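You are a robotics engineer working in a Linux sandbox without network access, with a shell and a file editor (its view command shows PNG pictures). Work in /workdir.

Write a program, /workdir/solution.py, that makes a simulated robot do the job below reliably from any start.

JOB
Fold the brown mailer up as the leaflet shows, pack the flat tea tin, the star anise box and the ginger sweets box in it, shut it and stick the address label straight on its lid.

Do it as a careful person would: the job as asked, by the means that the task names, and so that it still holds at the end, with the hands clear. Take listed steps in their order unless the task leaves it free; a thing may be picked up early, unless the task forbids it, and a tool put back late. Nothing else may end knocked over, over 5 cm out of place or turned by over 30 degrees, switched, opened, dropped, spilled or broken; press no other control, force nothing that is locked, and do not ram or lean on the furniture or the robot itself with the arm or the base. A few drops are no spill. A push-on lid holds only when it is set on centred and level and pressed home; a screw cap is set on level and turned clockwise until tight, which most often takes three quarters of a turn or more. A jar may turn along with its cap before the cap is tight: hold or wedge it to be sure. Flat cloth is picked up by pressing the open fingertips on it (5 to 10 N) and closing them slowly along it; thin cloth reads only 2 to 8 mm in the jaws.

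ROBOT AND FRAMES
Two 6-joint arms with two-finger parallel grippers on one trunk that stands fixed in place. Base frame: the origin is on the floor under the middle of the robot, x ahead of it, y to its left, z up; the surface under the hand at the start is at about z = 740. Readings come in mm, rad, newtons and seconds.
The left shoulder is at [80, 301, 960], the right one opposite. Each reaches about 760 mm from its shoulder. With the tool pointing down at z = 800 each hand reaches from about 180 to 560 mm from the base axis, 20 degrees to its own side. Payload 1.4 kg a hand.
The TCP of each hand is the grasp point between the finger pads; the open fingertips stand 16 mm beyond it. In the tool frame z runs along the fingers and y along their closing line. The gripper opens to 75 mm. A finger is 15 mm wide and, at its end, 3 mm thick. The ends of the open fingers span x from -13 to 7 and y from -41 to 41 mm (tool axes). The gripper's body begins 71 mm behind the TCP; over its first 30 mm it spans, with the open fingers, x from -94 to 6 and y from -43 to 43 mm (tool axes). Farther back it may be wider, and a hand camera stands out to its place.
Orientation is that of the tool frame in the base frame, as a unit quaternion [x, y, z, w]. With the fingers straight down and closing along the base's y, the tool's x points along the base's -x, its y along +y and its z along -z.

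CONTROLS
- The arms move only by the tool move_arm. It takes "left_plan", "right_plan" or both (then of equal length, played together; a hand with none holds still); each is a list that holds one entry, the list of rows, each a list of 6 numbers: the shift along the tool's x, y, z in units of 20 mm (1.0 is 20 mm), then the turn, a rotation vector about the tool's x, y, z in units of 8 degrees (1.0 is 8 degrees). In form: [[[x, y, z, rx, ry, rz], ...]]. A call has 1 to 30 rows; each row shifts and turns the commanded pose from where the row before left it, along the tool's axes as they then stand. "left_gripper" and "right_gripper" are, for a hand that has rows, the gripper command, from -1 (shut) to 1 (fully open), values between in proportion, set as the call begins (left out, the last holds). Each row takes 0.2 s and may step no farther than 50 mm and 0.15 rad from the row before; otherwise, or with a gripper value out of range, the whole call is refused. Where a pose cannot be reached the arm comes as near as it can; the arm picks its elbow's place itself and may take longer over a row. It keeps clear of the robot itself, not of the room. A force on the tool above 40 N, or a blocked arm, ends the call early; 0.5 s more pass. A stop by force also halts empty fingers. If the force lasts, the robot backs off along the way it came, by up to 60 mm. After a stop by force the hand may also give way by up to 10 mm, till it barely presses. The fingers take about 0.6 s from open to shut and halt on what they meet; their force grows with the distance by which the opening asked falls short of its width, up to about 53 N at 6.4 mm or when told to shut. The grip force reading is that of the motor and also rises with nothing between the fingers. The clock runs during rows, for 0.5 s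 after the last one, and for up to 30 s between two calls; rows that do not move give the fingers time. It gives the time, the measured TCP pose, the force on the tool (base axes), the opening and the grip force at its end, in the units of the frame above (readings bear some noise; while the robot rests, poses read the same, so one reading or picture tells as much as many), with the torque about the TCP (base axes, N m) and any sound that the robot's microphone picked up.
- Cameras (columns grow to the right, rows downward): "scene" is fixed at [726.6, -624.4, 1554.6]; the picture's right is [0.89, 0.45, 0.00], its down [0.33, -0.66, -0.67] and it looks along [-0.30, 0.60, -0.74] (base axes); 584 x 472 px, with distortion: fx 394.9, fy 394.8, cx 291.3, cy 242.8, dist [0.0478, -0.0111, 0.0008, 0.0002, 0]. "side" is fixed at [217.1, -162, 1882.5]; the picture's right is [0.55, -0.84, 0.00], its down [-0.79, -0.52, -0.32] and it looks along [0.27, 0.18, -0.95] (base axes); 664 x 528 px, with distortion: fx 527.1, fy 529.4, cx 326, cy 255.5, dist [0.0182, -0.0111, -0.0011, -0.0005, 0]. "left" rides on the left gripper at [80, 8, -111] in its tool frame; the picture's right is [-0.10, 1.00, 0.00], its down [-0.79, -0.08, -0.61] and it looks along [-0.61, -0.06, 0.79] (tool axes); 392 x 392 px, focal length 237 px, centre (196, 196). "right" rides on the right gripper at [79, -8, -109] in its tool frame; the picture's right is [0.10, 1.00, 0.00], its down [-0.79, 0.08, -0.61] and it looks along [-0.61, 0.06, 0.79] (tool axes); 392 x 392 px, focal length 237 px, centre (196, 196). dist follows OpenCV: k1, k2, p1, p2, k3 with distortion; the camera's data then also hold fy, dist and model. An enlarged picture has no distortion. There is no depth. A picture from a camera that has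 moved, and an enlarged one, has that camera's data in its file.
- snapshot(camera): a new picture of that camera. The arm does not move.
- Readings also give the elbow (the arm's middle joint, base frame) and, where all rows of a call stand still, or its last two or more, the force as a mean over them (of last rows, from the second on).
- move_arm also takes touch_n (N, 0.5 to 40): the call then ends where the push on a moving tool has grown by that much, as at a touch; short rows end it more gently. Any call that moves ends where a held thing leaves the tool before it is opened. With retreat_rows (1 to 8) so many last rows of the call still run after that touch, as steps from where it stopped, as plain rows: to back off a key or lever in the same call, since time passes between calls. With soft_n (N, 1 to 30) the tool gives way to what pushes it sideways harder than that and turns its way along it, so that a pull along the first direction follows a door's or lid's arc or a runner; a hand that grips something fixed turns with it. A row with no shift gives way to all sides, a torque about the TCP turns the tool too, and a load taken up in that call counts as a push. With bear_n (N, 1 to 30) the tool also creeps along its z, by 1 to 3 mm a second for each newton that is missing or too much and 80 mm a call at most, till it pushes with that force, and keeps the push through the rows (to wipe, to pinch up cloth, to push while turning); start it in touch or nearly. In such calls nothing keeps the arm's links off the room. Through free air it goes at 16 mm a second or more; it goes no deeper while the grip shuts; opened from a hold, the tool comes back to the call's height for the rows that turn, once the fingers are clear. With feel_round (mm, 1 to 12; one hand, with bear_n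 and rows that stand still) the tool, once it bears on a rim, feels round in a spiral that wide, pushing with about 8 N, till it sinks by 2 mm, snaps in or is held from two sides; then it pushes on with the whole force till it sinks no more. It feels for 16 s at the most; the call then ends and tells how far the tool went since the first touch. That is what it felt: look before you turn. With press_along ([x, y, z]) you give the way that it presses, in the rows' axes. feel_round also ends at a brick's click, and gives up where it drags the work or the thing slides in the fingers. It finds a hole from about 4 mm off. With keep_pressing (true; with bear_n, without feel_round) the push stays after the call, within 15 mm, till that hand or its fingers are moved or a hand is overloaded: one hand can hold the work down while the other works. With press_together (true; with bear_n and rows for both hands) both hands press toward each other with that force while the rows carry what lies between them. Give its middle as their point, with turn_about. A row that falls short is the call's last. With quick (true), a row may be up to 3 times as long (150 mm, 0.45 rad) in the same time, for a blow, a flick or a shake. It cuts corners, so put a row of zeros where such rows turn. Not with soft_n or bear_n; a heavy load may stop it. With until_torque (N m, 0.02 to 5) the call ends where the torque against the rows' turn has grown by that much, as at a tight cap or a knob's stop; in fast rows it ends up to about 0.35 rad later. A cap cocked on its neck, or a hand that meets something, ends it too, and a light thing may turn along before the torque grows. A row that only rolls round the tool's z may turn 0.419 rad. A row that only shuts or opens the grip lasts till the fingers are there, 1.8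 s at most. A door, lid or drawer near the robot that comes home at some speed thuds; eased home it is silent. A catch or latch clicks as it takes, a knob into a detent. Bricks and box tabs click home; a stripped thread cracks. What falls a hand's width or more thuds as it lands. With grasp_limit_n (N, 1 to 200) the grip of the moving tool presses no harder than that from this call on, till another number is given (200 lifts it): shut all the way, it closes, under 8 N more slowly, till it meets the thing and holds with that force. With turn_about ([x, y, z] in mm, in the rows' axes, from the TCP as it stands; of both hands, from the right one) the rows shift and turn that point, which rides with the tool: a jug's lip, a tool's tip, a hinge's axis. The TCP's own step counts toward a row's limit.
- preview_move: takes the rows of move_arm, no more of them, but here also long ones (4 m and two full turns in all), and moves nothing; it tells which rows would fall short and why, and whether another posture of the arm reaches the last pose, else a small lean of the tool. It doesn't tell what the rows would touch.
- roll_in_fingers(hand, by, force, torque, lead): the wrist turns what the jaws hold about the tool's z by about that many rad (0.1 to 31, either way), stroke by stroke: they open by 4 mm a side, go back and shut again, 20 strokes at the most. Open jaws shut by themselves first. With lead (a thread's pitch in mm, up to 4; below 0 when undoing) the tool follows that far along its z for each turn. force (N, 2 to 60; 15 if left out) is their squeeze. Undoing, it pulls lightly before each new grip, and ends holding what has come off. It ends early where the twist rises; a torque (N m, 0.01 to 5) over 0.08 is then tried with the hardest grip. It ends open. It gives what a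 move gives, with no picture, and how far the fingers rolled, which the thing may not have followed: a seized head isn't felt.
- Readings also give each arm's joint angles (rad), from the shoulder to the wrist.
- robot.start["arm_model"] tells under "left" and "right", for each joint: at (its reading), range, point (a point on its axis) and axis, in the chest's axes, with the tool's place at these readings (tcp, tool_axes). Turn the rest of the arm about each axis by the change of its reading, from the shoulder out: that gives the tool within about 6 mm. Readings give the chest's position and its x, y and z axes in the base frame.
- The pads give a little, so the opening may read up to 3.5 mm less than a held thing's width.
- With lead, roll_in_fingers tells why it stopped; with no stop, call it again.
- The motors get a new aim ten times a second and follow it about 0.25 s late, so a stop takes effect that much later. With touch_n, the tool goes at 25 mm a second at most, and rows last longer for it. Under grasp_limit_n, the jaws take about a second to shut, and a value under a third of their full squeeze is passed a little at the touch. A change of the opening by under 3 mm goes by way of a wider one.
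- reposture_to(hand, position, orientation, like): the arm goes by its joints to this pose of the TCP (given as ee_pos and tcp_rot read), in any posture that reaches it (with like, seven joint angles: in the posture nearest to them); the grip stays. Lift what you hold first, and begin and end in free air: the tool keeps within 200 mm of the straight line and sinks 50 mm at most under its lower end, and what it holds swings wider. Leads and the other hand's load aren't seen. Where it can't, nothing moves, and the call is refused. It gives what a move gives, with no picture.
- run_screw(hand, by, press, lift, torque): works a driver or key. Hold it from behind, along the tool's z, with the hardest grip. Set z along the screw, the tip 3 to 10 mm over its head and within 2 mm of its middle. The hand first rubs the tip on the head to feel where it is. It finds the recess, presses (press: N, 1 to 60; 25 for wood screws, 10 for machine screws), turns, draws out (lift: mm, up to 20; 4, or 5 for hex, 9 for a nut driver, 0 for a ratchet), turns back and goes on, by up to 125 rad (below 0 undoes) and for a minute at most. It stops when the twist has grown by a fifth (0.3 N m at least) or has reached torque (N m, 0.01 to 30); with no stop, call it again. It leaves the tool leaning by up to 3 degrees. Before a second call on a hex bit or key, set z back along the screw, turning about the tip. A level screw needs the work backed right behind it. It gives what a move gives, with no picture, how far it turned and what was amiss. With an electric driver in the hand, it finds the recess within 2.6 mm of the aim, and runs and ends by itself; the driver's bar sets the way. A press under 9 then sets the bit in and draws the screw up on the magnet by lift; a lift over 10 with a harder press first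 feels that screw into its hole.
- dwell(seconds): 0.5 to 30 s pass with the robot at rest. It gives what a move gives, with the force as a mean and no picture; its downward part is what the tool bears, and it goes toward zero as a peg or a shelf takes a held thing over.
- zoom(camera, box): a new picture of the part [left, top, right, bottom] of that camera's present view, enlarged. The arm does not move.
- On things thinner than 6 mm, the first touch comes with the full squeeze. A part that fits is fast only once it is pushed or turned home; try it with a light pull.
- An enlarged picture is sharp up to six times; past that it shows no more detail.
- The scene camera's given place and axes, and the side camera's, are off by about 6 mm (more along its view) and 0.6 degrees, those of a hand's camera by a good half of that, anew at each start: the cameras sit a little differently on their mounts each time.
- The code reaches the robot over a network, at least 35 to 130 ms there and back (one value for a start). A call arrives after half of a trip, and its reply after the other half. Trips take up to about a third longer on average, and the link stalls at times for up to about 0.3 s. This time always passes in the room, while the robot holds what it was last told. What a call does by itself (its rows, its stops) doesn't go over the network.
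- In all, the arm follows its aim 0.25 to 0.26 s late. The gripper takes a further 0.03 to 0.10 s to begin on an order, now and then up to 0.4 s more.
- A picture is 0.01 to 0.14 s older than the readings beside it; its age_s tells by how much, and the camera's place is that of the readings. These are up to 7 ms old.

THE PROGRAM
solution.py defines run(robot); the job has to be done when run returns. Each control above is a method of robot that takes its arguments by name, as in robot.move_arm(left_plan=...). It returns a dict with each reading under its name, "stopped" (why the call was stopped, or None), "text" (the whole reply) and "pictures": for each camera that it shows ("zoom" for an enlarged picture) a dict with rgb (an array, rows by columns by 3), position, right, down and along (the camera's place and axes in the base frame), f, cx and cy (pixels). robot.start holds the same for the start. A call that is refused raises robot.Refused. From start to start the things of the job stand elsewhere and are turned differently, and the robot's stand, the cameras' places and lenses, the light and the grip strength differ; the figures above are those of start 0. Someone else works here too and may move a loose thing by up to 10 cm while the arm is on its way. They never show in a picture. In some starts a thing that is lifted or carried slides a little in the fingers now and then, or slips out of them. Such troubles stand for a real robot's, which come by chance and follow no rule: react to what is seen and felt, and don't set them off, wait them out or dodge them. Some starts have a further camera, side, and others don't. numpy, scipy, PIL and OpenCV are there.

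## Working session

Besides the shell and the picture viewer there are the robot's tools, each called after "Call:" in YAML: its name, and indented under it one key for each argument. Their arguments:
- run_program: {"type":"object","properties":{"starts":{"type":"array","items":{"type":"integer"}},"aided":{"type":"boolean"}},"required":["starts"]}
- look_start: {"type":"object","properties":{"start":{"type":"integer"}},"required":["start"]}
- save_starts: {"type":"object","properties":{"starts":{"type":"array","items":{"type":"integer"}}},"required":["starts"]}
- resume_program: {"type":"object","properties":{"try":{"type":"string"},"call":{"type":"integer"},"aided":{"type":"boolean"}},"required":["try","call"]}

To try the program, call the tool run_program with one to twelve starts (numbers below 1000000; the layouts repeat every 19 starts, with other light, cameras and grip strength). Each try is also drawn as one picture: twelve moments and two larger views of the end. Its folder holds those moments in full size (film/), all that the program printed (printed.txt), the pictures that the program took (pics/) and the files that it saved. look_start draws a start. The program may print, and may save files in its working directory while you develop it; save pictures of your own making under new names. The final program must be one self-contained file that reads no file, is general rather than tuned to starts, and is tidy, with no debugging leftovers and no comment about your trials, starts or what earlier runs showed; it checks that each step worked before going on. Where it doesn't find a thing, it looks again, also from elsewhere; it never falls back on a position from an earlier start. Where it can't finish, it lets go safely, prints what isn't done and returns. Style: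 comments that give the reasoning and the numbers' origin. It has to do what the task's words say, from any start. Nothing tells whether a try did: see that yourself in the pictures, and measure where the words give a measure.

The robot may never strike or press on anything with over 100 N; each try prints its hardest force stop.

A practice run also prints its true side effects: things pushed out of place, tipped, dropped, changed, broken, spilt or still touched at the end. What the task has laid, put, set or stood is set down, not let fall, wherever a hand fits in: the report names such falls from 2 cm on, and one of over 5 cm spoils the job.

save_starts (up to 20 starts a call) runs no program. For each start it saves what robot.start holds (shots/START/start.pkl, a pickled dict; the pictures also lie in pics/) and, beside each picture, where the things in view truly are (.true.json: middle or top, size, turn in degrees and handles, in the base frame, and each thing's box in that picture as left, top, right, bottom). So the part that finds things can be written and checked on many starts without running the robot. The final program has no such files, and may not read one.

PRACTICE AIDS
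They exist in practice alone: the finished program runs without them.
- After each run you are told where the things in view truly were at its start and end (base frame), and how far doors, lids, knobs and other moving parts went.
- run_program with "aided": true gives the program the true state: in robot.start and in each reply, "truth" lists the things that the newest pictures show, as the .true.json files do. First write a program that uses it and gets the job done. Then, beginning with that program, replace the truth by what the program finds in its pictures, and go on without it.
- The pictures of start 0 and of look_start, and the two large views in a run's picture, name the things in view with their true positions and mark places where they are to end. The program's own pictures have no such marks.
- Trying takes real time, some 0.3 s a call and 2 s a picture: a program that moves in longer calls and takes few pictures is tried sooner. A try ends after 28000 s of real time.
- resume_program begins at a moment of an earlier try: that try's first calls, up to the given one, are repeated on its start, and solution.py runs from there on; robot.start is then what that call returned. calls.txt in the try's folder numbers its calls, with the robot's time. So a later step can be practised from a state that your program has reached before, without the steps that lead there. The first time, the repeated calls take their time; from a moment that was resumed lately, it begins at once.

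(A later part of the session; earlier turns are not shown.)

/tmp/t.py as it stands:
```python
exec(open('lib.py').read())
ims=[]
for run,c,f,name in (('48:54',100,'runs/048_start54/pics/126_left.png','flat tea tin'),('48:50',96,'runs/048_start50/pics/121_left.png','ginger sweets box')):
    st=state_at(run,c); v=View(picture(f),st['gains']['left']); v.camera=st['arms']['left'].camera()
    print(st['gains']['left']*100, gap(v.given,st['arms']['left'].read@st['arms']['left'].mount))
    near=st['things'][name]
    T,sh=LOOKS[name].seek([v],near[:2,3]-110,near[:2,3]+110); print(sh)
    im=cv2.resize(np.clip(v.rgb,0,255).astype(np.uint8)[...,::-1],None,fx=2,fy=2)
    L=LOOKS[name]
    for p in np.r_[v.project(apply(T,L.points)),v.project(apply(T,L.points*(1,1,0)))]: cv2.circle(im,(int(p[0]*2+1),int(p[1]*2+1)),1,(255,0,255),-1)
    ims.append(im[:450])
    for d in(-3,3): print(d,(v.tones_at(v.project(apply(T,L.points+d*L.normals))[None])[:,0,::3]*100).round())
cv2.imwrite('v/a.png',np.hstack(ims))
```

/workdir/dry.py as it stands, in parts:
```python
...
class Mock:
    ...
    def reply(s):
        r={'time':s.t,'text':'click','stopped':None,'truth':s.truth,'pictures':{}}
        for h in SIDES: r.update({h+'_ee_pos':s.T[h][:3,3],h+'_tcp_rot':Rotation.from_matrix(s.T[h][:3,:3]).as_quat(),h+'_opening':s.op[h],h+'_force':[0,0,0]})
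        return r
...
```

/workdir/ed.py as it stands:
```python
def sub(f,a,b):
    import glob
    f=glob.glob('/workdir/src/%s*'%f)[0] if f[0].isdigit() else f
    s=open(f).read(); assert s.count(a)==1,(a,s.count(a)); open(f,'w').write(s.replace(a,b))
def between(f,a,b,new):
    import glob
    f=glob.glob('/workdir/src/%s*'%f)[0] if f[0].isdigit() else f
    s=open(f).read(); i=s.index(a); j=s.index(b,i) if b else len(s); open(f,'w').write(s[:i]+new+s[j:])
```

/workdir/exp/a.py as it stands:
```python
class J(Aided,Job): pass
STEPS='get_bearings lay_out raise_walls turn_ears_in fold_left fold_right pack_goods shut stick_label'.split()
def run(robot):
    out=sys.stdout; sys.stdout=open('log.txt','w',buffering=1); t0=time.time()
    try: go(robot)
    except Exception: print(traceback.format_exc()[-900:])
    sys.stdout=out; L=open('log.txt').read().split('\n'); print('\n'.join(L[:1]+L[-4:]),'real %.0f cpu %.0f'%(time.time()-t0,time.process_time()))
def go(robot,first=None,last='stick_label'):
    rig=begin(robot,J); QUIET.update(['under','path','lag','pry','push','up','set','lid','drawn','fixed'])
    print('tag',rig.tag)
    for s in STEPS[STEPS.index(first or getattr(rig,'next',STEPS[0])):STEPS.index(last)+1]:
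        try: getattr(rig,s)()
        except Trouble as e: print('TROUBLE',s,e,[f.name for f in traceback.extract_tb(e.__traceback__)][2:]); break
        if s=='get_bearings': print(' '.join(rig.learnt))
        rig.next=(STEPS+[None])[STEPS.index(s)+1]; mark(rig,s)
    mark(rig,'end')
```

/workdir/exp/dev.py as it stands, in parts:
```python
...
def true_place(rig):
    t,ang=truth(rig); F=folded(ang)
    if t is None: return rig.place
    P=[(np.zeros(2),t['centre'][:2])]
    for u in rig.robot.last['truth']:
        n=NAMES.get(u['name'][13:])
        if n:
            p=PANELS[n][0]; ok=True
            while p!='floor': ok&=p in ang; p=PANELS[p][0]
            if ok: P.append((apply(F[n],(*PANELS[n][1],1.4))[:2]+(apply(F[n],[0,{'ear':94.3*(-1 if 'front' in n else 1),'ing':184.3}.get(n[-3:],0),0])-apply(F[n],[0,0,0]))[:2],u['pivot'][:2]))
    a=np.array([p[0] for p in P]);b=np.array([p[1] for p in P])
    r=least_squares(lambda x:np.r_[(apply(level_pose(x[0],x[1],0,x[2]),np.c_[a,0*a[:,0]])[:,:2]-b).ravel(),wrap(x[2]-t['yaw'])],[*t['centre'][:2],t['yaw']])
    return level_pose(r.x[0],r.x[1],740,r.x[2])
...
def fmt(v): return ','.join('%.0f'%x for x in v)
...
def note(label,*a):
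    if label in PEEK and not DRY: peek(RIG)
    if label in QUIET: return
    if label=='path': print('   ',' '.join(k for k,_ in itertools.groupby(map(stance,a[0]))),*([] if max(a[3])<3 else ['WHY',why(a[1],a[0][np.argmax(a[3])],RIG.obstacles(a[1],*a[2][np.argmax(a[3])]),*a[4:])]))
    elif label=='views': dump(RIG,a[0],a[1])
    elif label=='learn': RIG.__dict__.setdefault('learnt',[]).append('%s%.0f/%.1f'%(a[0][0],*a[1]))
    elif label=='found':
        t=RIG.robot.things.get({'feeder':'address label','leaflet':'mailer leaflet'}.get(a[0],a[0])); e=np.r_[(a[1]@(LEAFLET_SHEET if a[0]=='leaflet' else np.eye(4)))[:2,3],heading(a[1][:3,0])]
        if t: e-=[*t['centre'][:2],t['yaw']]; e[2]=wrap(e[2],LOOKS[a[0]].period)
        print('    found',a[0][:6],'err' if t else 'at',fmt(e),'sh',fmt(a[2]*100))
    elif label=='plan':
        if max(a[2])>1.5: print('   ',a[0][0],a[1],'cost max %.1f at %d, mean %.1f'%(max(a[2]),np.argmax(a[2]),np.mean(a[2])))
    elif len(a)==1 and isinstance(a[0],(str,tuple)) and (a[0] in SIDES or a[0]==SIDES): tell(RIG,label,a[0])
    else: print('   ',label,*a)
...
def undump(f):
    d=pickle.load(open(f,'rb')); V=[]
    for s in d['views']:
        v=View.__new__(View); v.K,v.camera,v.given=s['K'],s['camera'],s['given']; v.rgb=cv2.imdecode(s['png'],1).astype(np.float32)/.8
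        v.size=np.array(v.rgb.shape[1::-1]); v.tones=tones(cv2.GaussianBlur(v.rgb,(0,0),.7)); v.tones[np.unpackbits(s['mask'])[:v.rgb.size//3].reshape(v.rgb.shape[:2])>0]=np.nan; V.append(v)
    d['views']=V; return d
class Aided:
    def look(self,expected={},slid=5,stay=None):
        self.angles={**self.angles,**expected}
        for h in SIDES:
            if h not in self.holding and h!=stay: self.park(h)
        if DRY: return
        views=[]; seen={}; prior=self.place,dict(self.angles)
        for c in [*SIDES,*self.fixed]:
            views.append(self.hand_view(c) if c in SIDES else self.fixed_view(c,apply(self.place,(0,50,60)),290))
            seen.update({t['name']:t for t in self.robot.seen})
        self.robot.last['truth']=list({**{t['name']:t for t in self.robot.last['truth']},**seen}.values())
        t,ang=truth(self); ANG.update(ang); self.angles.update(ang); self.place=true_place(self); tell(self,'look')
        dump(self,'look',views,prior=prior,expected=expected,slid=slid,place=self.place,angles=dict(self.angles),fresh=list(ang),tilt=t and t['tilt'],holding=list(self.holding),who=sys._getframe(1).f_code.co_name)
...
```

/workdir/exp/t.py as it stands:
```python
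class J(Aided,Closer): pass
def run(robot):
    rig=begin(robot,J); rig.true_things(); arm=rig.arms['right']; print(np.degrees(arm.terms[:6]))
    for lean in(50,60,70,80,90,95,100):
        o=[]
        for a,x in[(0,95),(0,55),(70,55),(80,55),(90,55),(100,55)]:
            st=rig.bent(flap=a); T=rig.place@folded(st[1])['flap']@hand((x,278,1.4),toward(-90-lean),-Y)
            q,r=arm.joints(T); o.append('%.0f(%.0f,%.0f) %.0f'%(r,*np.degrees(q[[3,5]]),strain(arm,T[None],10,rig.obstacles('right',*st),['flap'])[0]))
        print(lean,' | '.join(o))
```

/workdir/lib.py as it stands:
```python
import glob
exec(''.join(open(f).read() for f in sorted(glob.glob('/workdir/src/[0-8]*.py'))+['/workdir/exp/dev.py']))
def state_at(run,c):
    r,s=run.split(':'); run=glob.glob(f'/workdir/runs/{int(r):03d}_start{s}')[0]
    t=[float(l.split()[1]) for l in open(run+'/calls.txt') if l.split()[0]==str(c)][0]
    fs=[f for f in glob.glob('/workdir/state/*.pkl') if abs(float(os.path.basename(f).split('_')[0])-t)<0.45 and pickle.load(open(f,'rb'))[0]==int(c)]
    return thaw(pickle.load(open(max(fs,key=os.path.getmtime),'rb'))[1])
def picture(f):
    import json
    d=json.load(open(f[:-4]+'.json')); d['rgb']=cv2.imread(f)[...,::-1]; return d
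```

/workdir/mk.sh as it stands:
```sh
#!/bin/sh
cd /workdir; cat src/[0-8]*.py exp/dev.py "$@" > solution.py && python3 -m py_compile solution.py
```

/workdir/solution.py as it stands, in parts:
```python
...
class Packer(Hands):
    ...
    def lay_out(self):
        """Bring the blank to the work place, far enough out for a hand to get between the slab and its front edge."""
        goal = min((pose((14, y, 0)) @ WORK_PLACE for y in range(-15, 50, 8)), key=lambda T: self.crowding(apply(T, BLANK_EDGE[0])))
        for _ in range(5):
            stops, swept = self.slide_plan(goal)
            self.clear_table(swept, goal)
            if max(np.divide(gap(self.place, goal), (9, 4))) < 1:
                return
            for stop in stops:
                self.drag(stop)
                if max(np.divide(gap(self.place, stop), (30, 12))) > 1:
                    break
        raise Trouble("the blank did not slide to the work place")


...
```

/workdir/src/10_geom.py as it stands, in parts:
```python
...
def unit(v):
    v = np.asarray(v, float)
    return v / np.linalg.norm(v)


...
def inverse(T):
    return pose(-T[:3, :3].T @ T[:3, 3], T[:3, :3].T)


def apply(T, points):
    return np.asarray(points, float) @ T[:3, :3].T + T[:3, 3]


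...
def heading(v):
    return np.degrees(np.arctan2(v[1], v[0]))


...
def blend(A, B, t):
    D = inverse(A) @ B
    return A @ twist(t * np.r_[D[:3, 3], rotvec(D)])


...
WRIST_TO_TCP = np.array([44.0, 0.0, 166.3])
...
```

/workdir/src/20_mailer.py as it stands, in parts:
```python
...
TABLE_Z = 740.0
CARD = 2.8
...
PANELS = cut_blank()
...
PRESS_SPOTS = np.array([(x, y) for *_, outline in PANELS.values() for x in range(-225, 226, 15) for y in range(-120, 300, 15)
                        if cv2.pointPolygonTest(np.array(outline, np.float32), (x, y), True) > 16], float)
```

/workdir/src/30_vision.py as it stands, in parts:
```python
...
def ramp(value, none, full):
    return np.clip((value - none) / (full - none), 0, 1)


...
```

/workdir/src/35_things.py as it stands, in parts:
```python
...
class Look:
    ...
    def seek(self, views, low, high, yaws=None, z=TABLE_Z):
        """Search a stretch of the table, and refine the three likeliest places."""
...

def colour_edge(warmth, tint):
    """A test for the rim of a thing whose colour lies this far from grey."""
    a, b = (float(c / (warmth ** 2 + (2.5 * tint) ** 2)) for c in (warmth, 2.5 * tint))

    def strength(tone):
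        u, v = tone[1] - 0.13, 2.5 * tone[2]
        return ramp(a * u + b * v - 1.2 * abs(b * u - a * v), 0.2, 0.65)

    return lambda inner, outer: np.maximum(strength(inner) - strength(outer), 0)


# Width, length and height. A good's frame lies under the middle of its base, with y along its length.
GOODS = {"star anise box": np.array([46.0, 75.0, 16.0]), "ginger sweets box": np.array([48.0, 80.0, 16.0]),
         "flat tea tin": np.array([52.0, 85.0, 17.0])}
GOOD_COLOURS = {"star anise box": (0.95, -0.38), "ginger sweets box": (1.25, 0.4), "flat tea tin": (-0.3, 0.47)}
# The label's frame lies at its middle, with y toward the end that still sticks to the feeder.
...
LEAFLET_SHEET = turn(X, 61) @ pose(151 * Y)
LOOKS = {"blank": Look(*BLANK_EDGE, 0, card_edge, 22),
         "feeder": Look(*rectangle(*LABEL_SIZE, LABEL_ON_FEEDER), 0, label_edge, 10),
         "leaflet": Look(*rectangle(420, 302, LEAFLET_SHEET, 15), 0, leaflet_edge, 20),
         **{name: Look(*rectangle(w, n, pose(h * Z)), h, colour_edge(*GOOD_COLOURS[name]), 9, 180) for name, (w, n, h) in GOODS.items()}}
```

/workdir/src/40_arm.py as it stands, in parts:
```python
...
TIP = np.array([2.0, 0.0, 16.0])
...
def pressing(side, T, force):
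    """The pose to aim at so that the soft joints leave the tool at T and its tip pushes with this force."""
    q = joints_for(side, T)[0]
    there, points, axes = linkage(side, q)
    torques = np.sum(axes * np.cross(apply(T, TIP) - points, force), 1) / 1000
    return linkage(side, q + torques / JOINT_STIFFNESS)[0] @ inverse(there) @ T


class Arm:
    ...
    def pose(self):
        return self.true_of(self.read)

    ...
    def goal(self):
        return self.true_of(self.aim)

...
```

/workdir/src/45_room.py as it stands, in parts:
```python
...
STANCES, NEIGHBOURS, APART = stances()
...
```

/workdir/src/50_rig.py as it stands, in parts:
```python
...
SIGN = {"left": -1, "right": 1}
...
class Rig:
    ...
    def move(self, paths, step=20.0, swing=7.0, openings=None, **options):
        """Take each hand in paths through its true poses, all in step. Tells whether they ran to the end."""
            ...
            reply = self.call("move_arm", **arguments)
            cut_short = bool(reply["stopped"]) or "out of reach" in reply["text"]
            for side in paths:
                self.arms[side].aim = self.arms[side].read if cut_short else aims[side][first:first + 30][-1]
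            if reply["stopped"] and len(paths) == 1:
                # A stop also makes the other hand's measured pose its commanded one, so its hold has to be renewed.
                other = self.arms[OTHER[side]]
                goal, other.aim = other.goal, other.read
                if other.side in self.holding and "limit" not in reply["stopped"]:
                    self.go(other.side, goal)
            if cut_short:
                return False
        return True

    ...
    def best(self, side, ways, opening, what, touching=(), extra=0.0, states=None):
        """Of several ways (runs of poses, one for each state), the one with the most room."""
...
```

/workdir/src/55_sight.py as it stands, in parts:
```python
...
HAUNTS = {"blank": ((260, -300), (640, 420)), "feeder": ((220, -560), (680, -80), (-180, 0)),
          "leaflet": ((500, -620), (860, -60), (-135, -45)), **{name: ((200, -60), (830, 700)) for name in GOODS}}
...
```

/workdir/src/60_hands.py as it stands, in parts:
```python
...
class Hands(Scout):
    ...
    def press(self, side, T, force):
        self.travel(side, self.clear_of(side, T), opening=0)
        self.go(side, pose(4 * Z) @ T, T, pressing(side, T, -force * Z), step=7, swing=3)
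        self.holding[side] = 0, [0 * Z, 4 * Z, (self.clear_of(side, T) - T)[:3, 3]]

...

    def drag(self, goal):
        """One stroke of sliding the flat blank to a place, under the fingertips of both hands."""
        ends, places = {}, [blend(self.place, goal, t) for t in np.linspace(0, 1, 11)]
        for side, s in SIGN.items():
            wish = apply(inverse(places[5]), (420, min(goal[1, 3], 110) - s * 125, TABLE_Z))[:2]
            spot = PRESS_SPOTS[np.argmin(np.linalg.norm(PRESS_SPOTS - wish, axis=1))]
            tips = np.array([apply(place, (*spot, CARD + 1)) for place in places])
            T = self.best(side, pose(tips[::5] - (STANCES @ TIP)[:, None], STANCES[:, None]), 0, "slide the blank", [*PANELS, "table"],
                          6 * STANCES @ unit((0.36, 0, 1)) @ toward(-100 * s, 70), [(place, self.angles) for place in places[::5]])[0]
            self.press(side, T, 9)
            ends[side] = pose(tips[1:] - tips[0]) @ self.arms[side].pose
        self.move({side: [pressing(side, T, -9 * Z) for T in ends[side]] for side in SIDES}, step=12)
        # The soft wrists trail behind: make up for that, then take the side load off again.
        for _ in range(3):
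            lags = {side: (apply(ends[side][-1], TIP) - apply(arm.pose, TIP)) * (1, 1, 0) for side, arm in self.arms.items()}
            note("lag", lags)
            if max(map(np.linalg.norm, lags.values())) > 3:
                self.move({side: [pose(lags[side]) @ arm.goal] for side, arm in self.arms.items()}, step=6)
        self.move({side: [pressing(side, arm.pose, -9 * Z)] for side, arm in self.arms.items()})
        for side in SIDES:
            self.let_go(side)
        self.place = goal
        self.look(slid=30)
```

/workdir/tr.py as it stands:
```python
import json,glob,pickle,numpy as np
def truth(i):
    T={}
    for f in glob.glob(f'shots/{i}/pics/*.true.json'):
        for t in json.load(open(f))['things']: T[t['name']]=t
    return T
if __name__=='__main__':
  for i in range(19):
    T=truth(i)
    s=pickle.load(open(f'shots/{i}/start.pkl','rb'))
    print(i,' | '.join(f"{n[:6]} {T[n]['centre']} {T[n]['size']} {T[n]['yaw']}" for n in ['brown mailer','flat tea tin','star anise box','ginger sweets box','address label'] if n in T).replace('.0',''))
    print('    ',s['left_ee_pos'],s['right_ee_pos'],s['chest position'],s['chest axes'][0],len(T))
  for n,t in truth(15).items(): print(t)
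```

View /workdir/v/a.png

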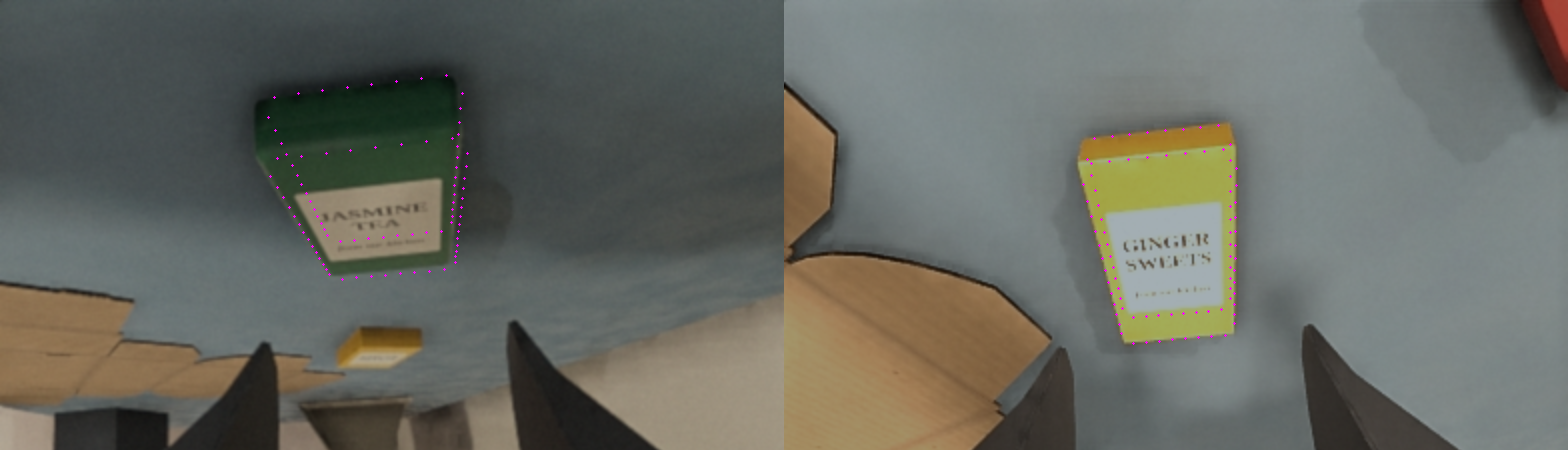

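```bash
cd /workdir && export OMP_NUM_THREADS=1; cat > /tmp/e.py <<'E'
from ed import *
between('35','def colour_edge','# Width, length','''def colour_edge(hue, vivid):
    """A test for the rim of a thing of this hue (degrees from warm toward green) that lies at least this far from grey.

    Sheen and overexposure bleach a top and turn its hue by up to 17 degrees.
    """
    def strength(tone):
        u, v = tone[1] - 0.13, 2.5 * tone[2]
        return ramp(np.hypot(u, v), 0.45 * vivid, vivid) * ramp(abs(np.degrees(np.arctan2(v, u)) - hue), 27, 17)

    return lambda inner, outer: np.maximum(strength(inner) - strength(outer), 0)


''')
sub('35','(0.95, -0.38), "ginger sweets box": (1.25, 0.4), "flat tea tin": (-0.3, 0.47)','(-45, 0.85), "ginger sweets box": (48, 0.9), "flat tea tin": (98, 0.5)')
sub('50','and "limit" not in reply["stopped"]','and f"({other.side} hand)" not in reply["text"]')
between('60','    def drag(','        # The soft wrists','''    def drag(self, goal):
        """One stroke of sliding the flat blank to a place, under the fingertips of both hands."""
        ends, aims, places = {}, {}, [blend(self.place, goal, t) for t in np.linspace(0, 1, 11)]
        for side, s in SIGN.items():
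            wish = apply(inverse(places[5]), (410, min(goal[1, 3], 110) - s * 125, TABLE_Z))[:2]
            spot = PRESS_SPOTS[np.argmin(np.linalg.norm(PRESS_SPOTS - wish, axis=1))]
            tips = np.array([apply(place, (*spot, CARD + 1)) for place in places])
            # A fingertip that runs ahead of its wrist digs in and jams, so the wrist leads a little.
            ahead = unit(tips[-1] - tips[0] + 1e-3 * X)
            T = self.best(side, pose(tips[::5] - (STANCES @ TIP)[:, None], STANCES[:, None]), 0, "slide the blank", [*PANELS, "table"],
                          30 * STANCES @ unit(WRIST_TO_TCP + TIP) @ unit(Z + 0.1 * ahead), [(place, self.angles) for place in places[::5]])[0]
            self.press(side, T, 9)
            ends[side] = pose(tips[1:] - tips[0]) @ self.arms[side].pose
            aims[side] = [pressing(side, T, 3 * ahead - 9 * Z) for T in ends[side]]
        self.move(aims, step=12)
''')
sub('65','''        for _ in range(5):
            stops, swept''','''        for _ in range(8):
            stops, swept''')
sub('exp/dev.py','''self.place=true_place(self); tell''','''self.place=self.offset@true_place(self); tell''')
sub('exp/dev.py','''class Aided:
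''','''class Aided:
    offset=np.eye(4)
    def find_blank(self):
        super().find_blank(); t=self.robot.things['brown mailer']; self.robot.last['truth']=list(self.robot.things.values())
        self.offset=self.place@inverse(true_place(self)); print('offset',fmt((self.place-true_place(self))[:2,3]),'%.1f'%heading(self.offset[:3,0]))
''')
sub('exp/dev.py','''    if t is None: return rig.place
''','''    if t is None: return inverse(rig.offset)@rig.place
''')
sub('exp/dev.py','''e=np.r_[(a[1]@(LEAFLET_SHEET if a[0]=='leaflet' else np.eye(4)))[:2,3],heading(a[1][:3,0])]''','''T=inverse(RIG.offset)@a[1]; e=np.r_[(T@(LEAFLET_SHEET if a[0]=='leaflet' else np.eye(4)))[:2,3],heading(T[:3,0])]''')
E
PYTHONPATH=. python3 /tmp/e.py && python3 /tmp/t.py | grep -v '^ \|^-\?3' ; cat > /tmp/t2.py <<'E'
exec(open('lib.py').read())
for f in sorted(glob.glob('looks/*_00[12]?_survey.pkl')):
    d=undump(f)
    if 'feeder' in d['things']: continue
    s=''
    for n in GOODS:
        T,sh=LOOKS[n].seek(d['views'],*HAUNTS[n]); s+=' | %s %.1f'%(fmt(sh*100),np.linalg.norm((T-d['things'][n])[:2,3]))
    print(f[13:22],s)
E
python3 /tmp/t2.py
```

```text
[69.5 68.3 61.9] (np.float64(1.8233782707770056), np.float64(0.17886312010228925))
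[0.6]
[64.2 68.5 70.5] (np.float64(1.0942015227842021), np.float64(0.03539794623401524))
[0.9]
1553_0020  | 67,78,55,63 0.4 | 73,67,64,64 0.8 | 68,52,83,69 0.7
3252_0019  | 72,59,70,18 0.2 | 72,80,16,68 0.5 | 0,52,85,0 2.7
5071_0018  | 67,0,92,0 0.6 | 74,34,46,61 0.6 | 92,3,47,60 1.4
8606_0019  | 70,72,77,26 0.6 | 80,58,68,69 0.4 | 78,63,45,0 0.3
1048_0018  | 78,0,92,14 0.6 | 84,71,64,81 0.7 | 91,69,30,64 0.6
1446_0019  | 70,64,71,60 0.4 | 66,70,70,78 0.4 | 66,49,67,0 0.6
```

```bash
cd /workdir && export OMP_NUM_THREADS=1; mkdir -p looks_old && mv looks/* looks_old/ && ./mk.sh exp/a.py && timeout 500 python3 dry2.py lay_out lay_out 3 18 2>&1 | tail -8
```

```text
    55 calls 120 s cpu 3
== layout 18 496,230 164.0
    moved ging 540,540
    drag 437,300 -167
    drag 411,275 -138
    drag 396,237 -109
    drag 426,114 -81
    55 calls 135 s cpu 4
```

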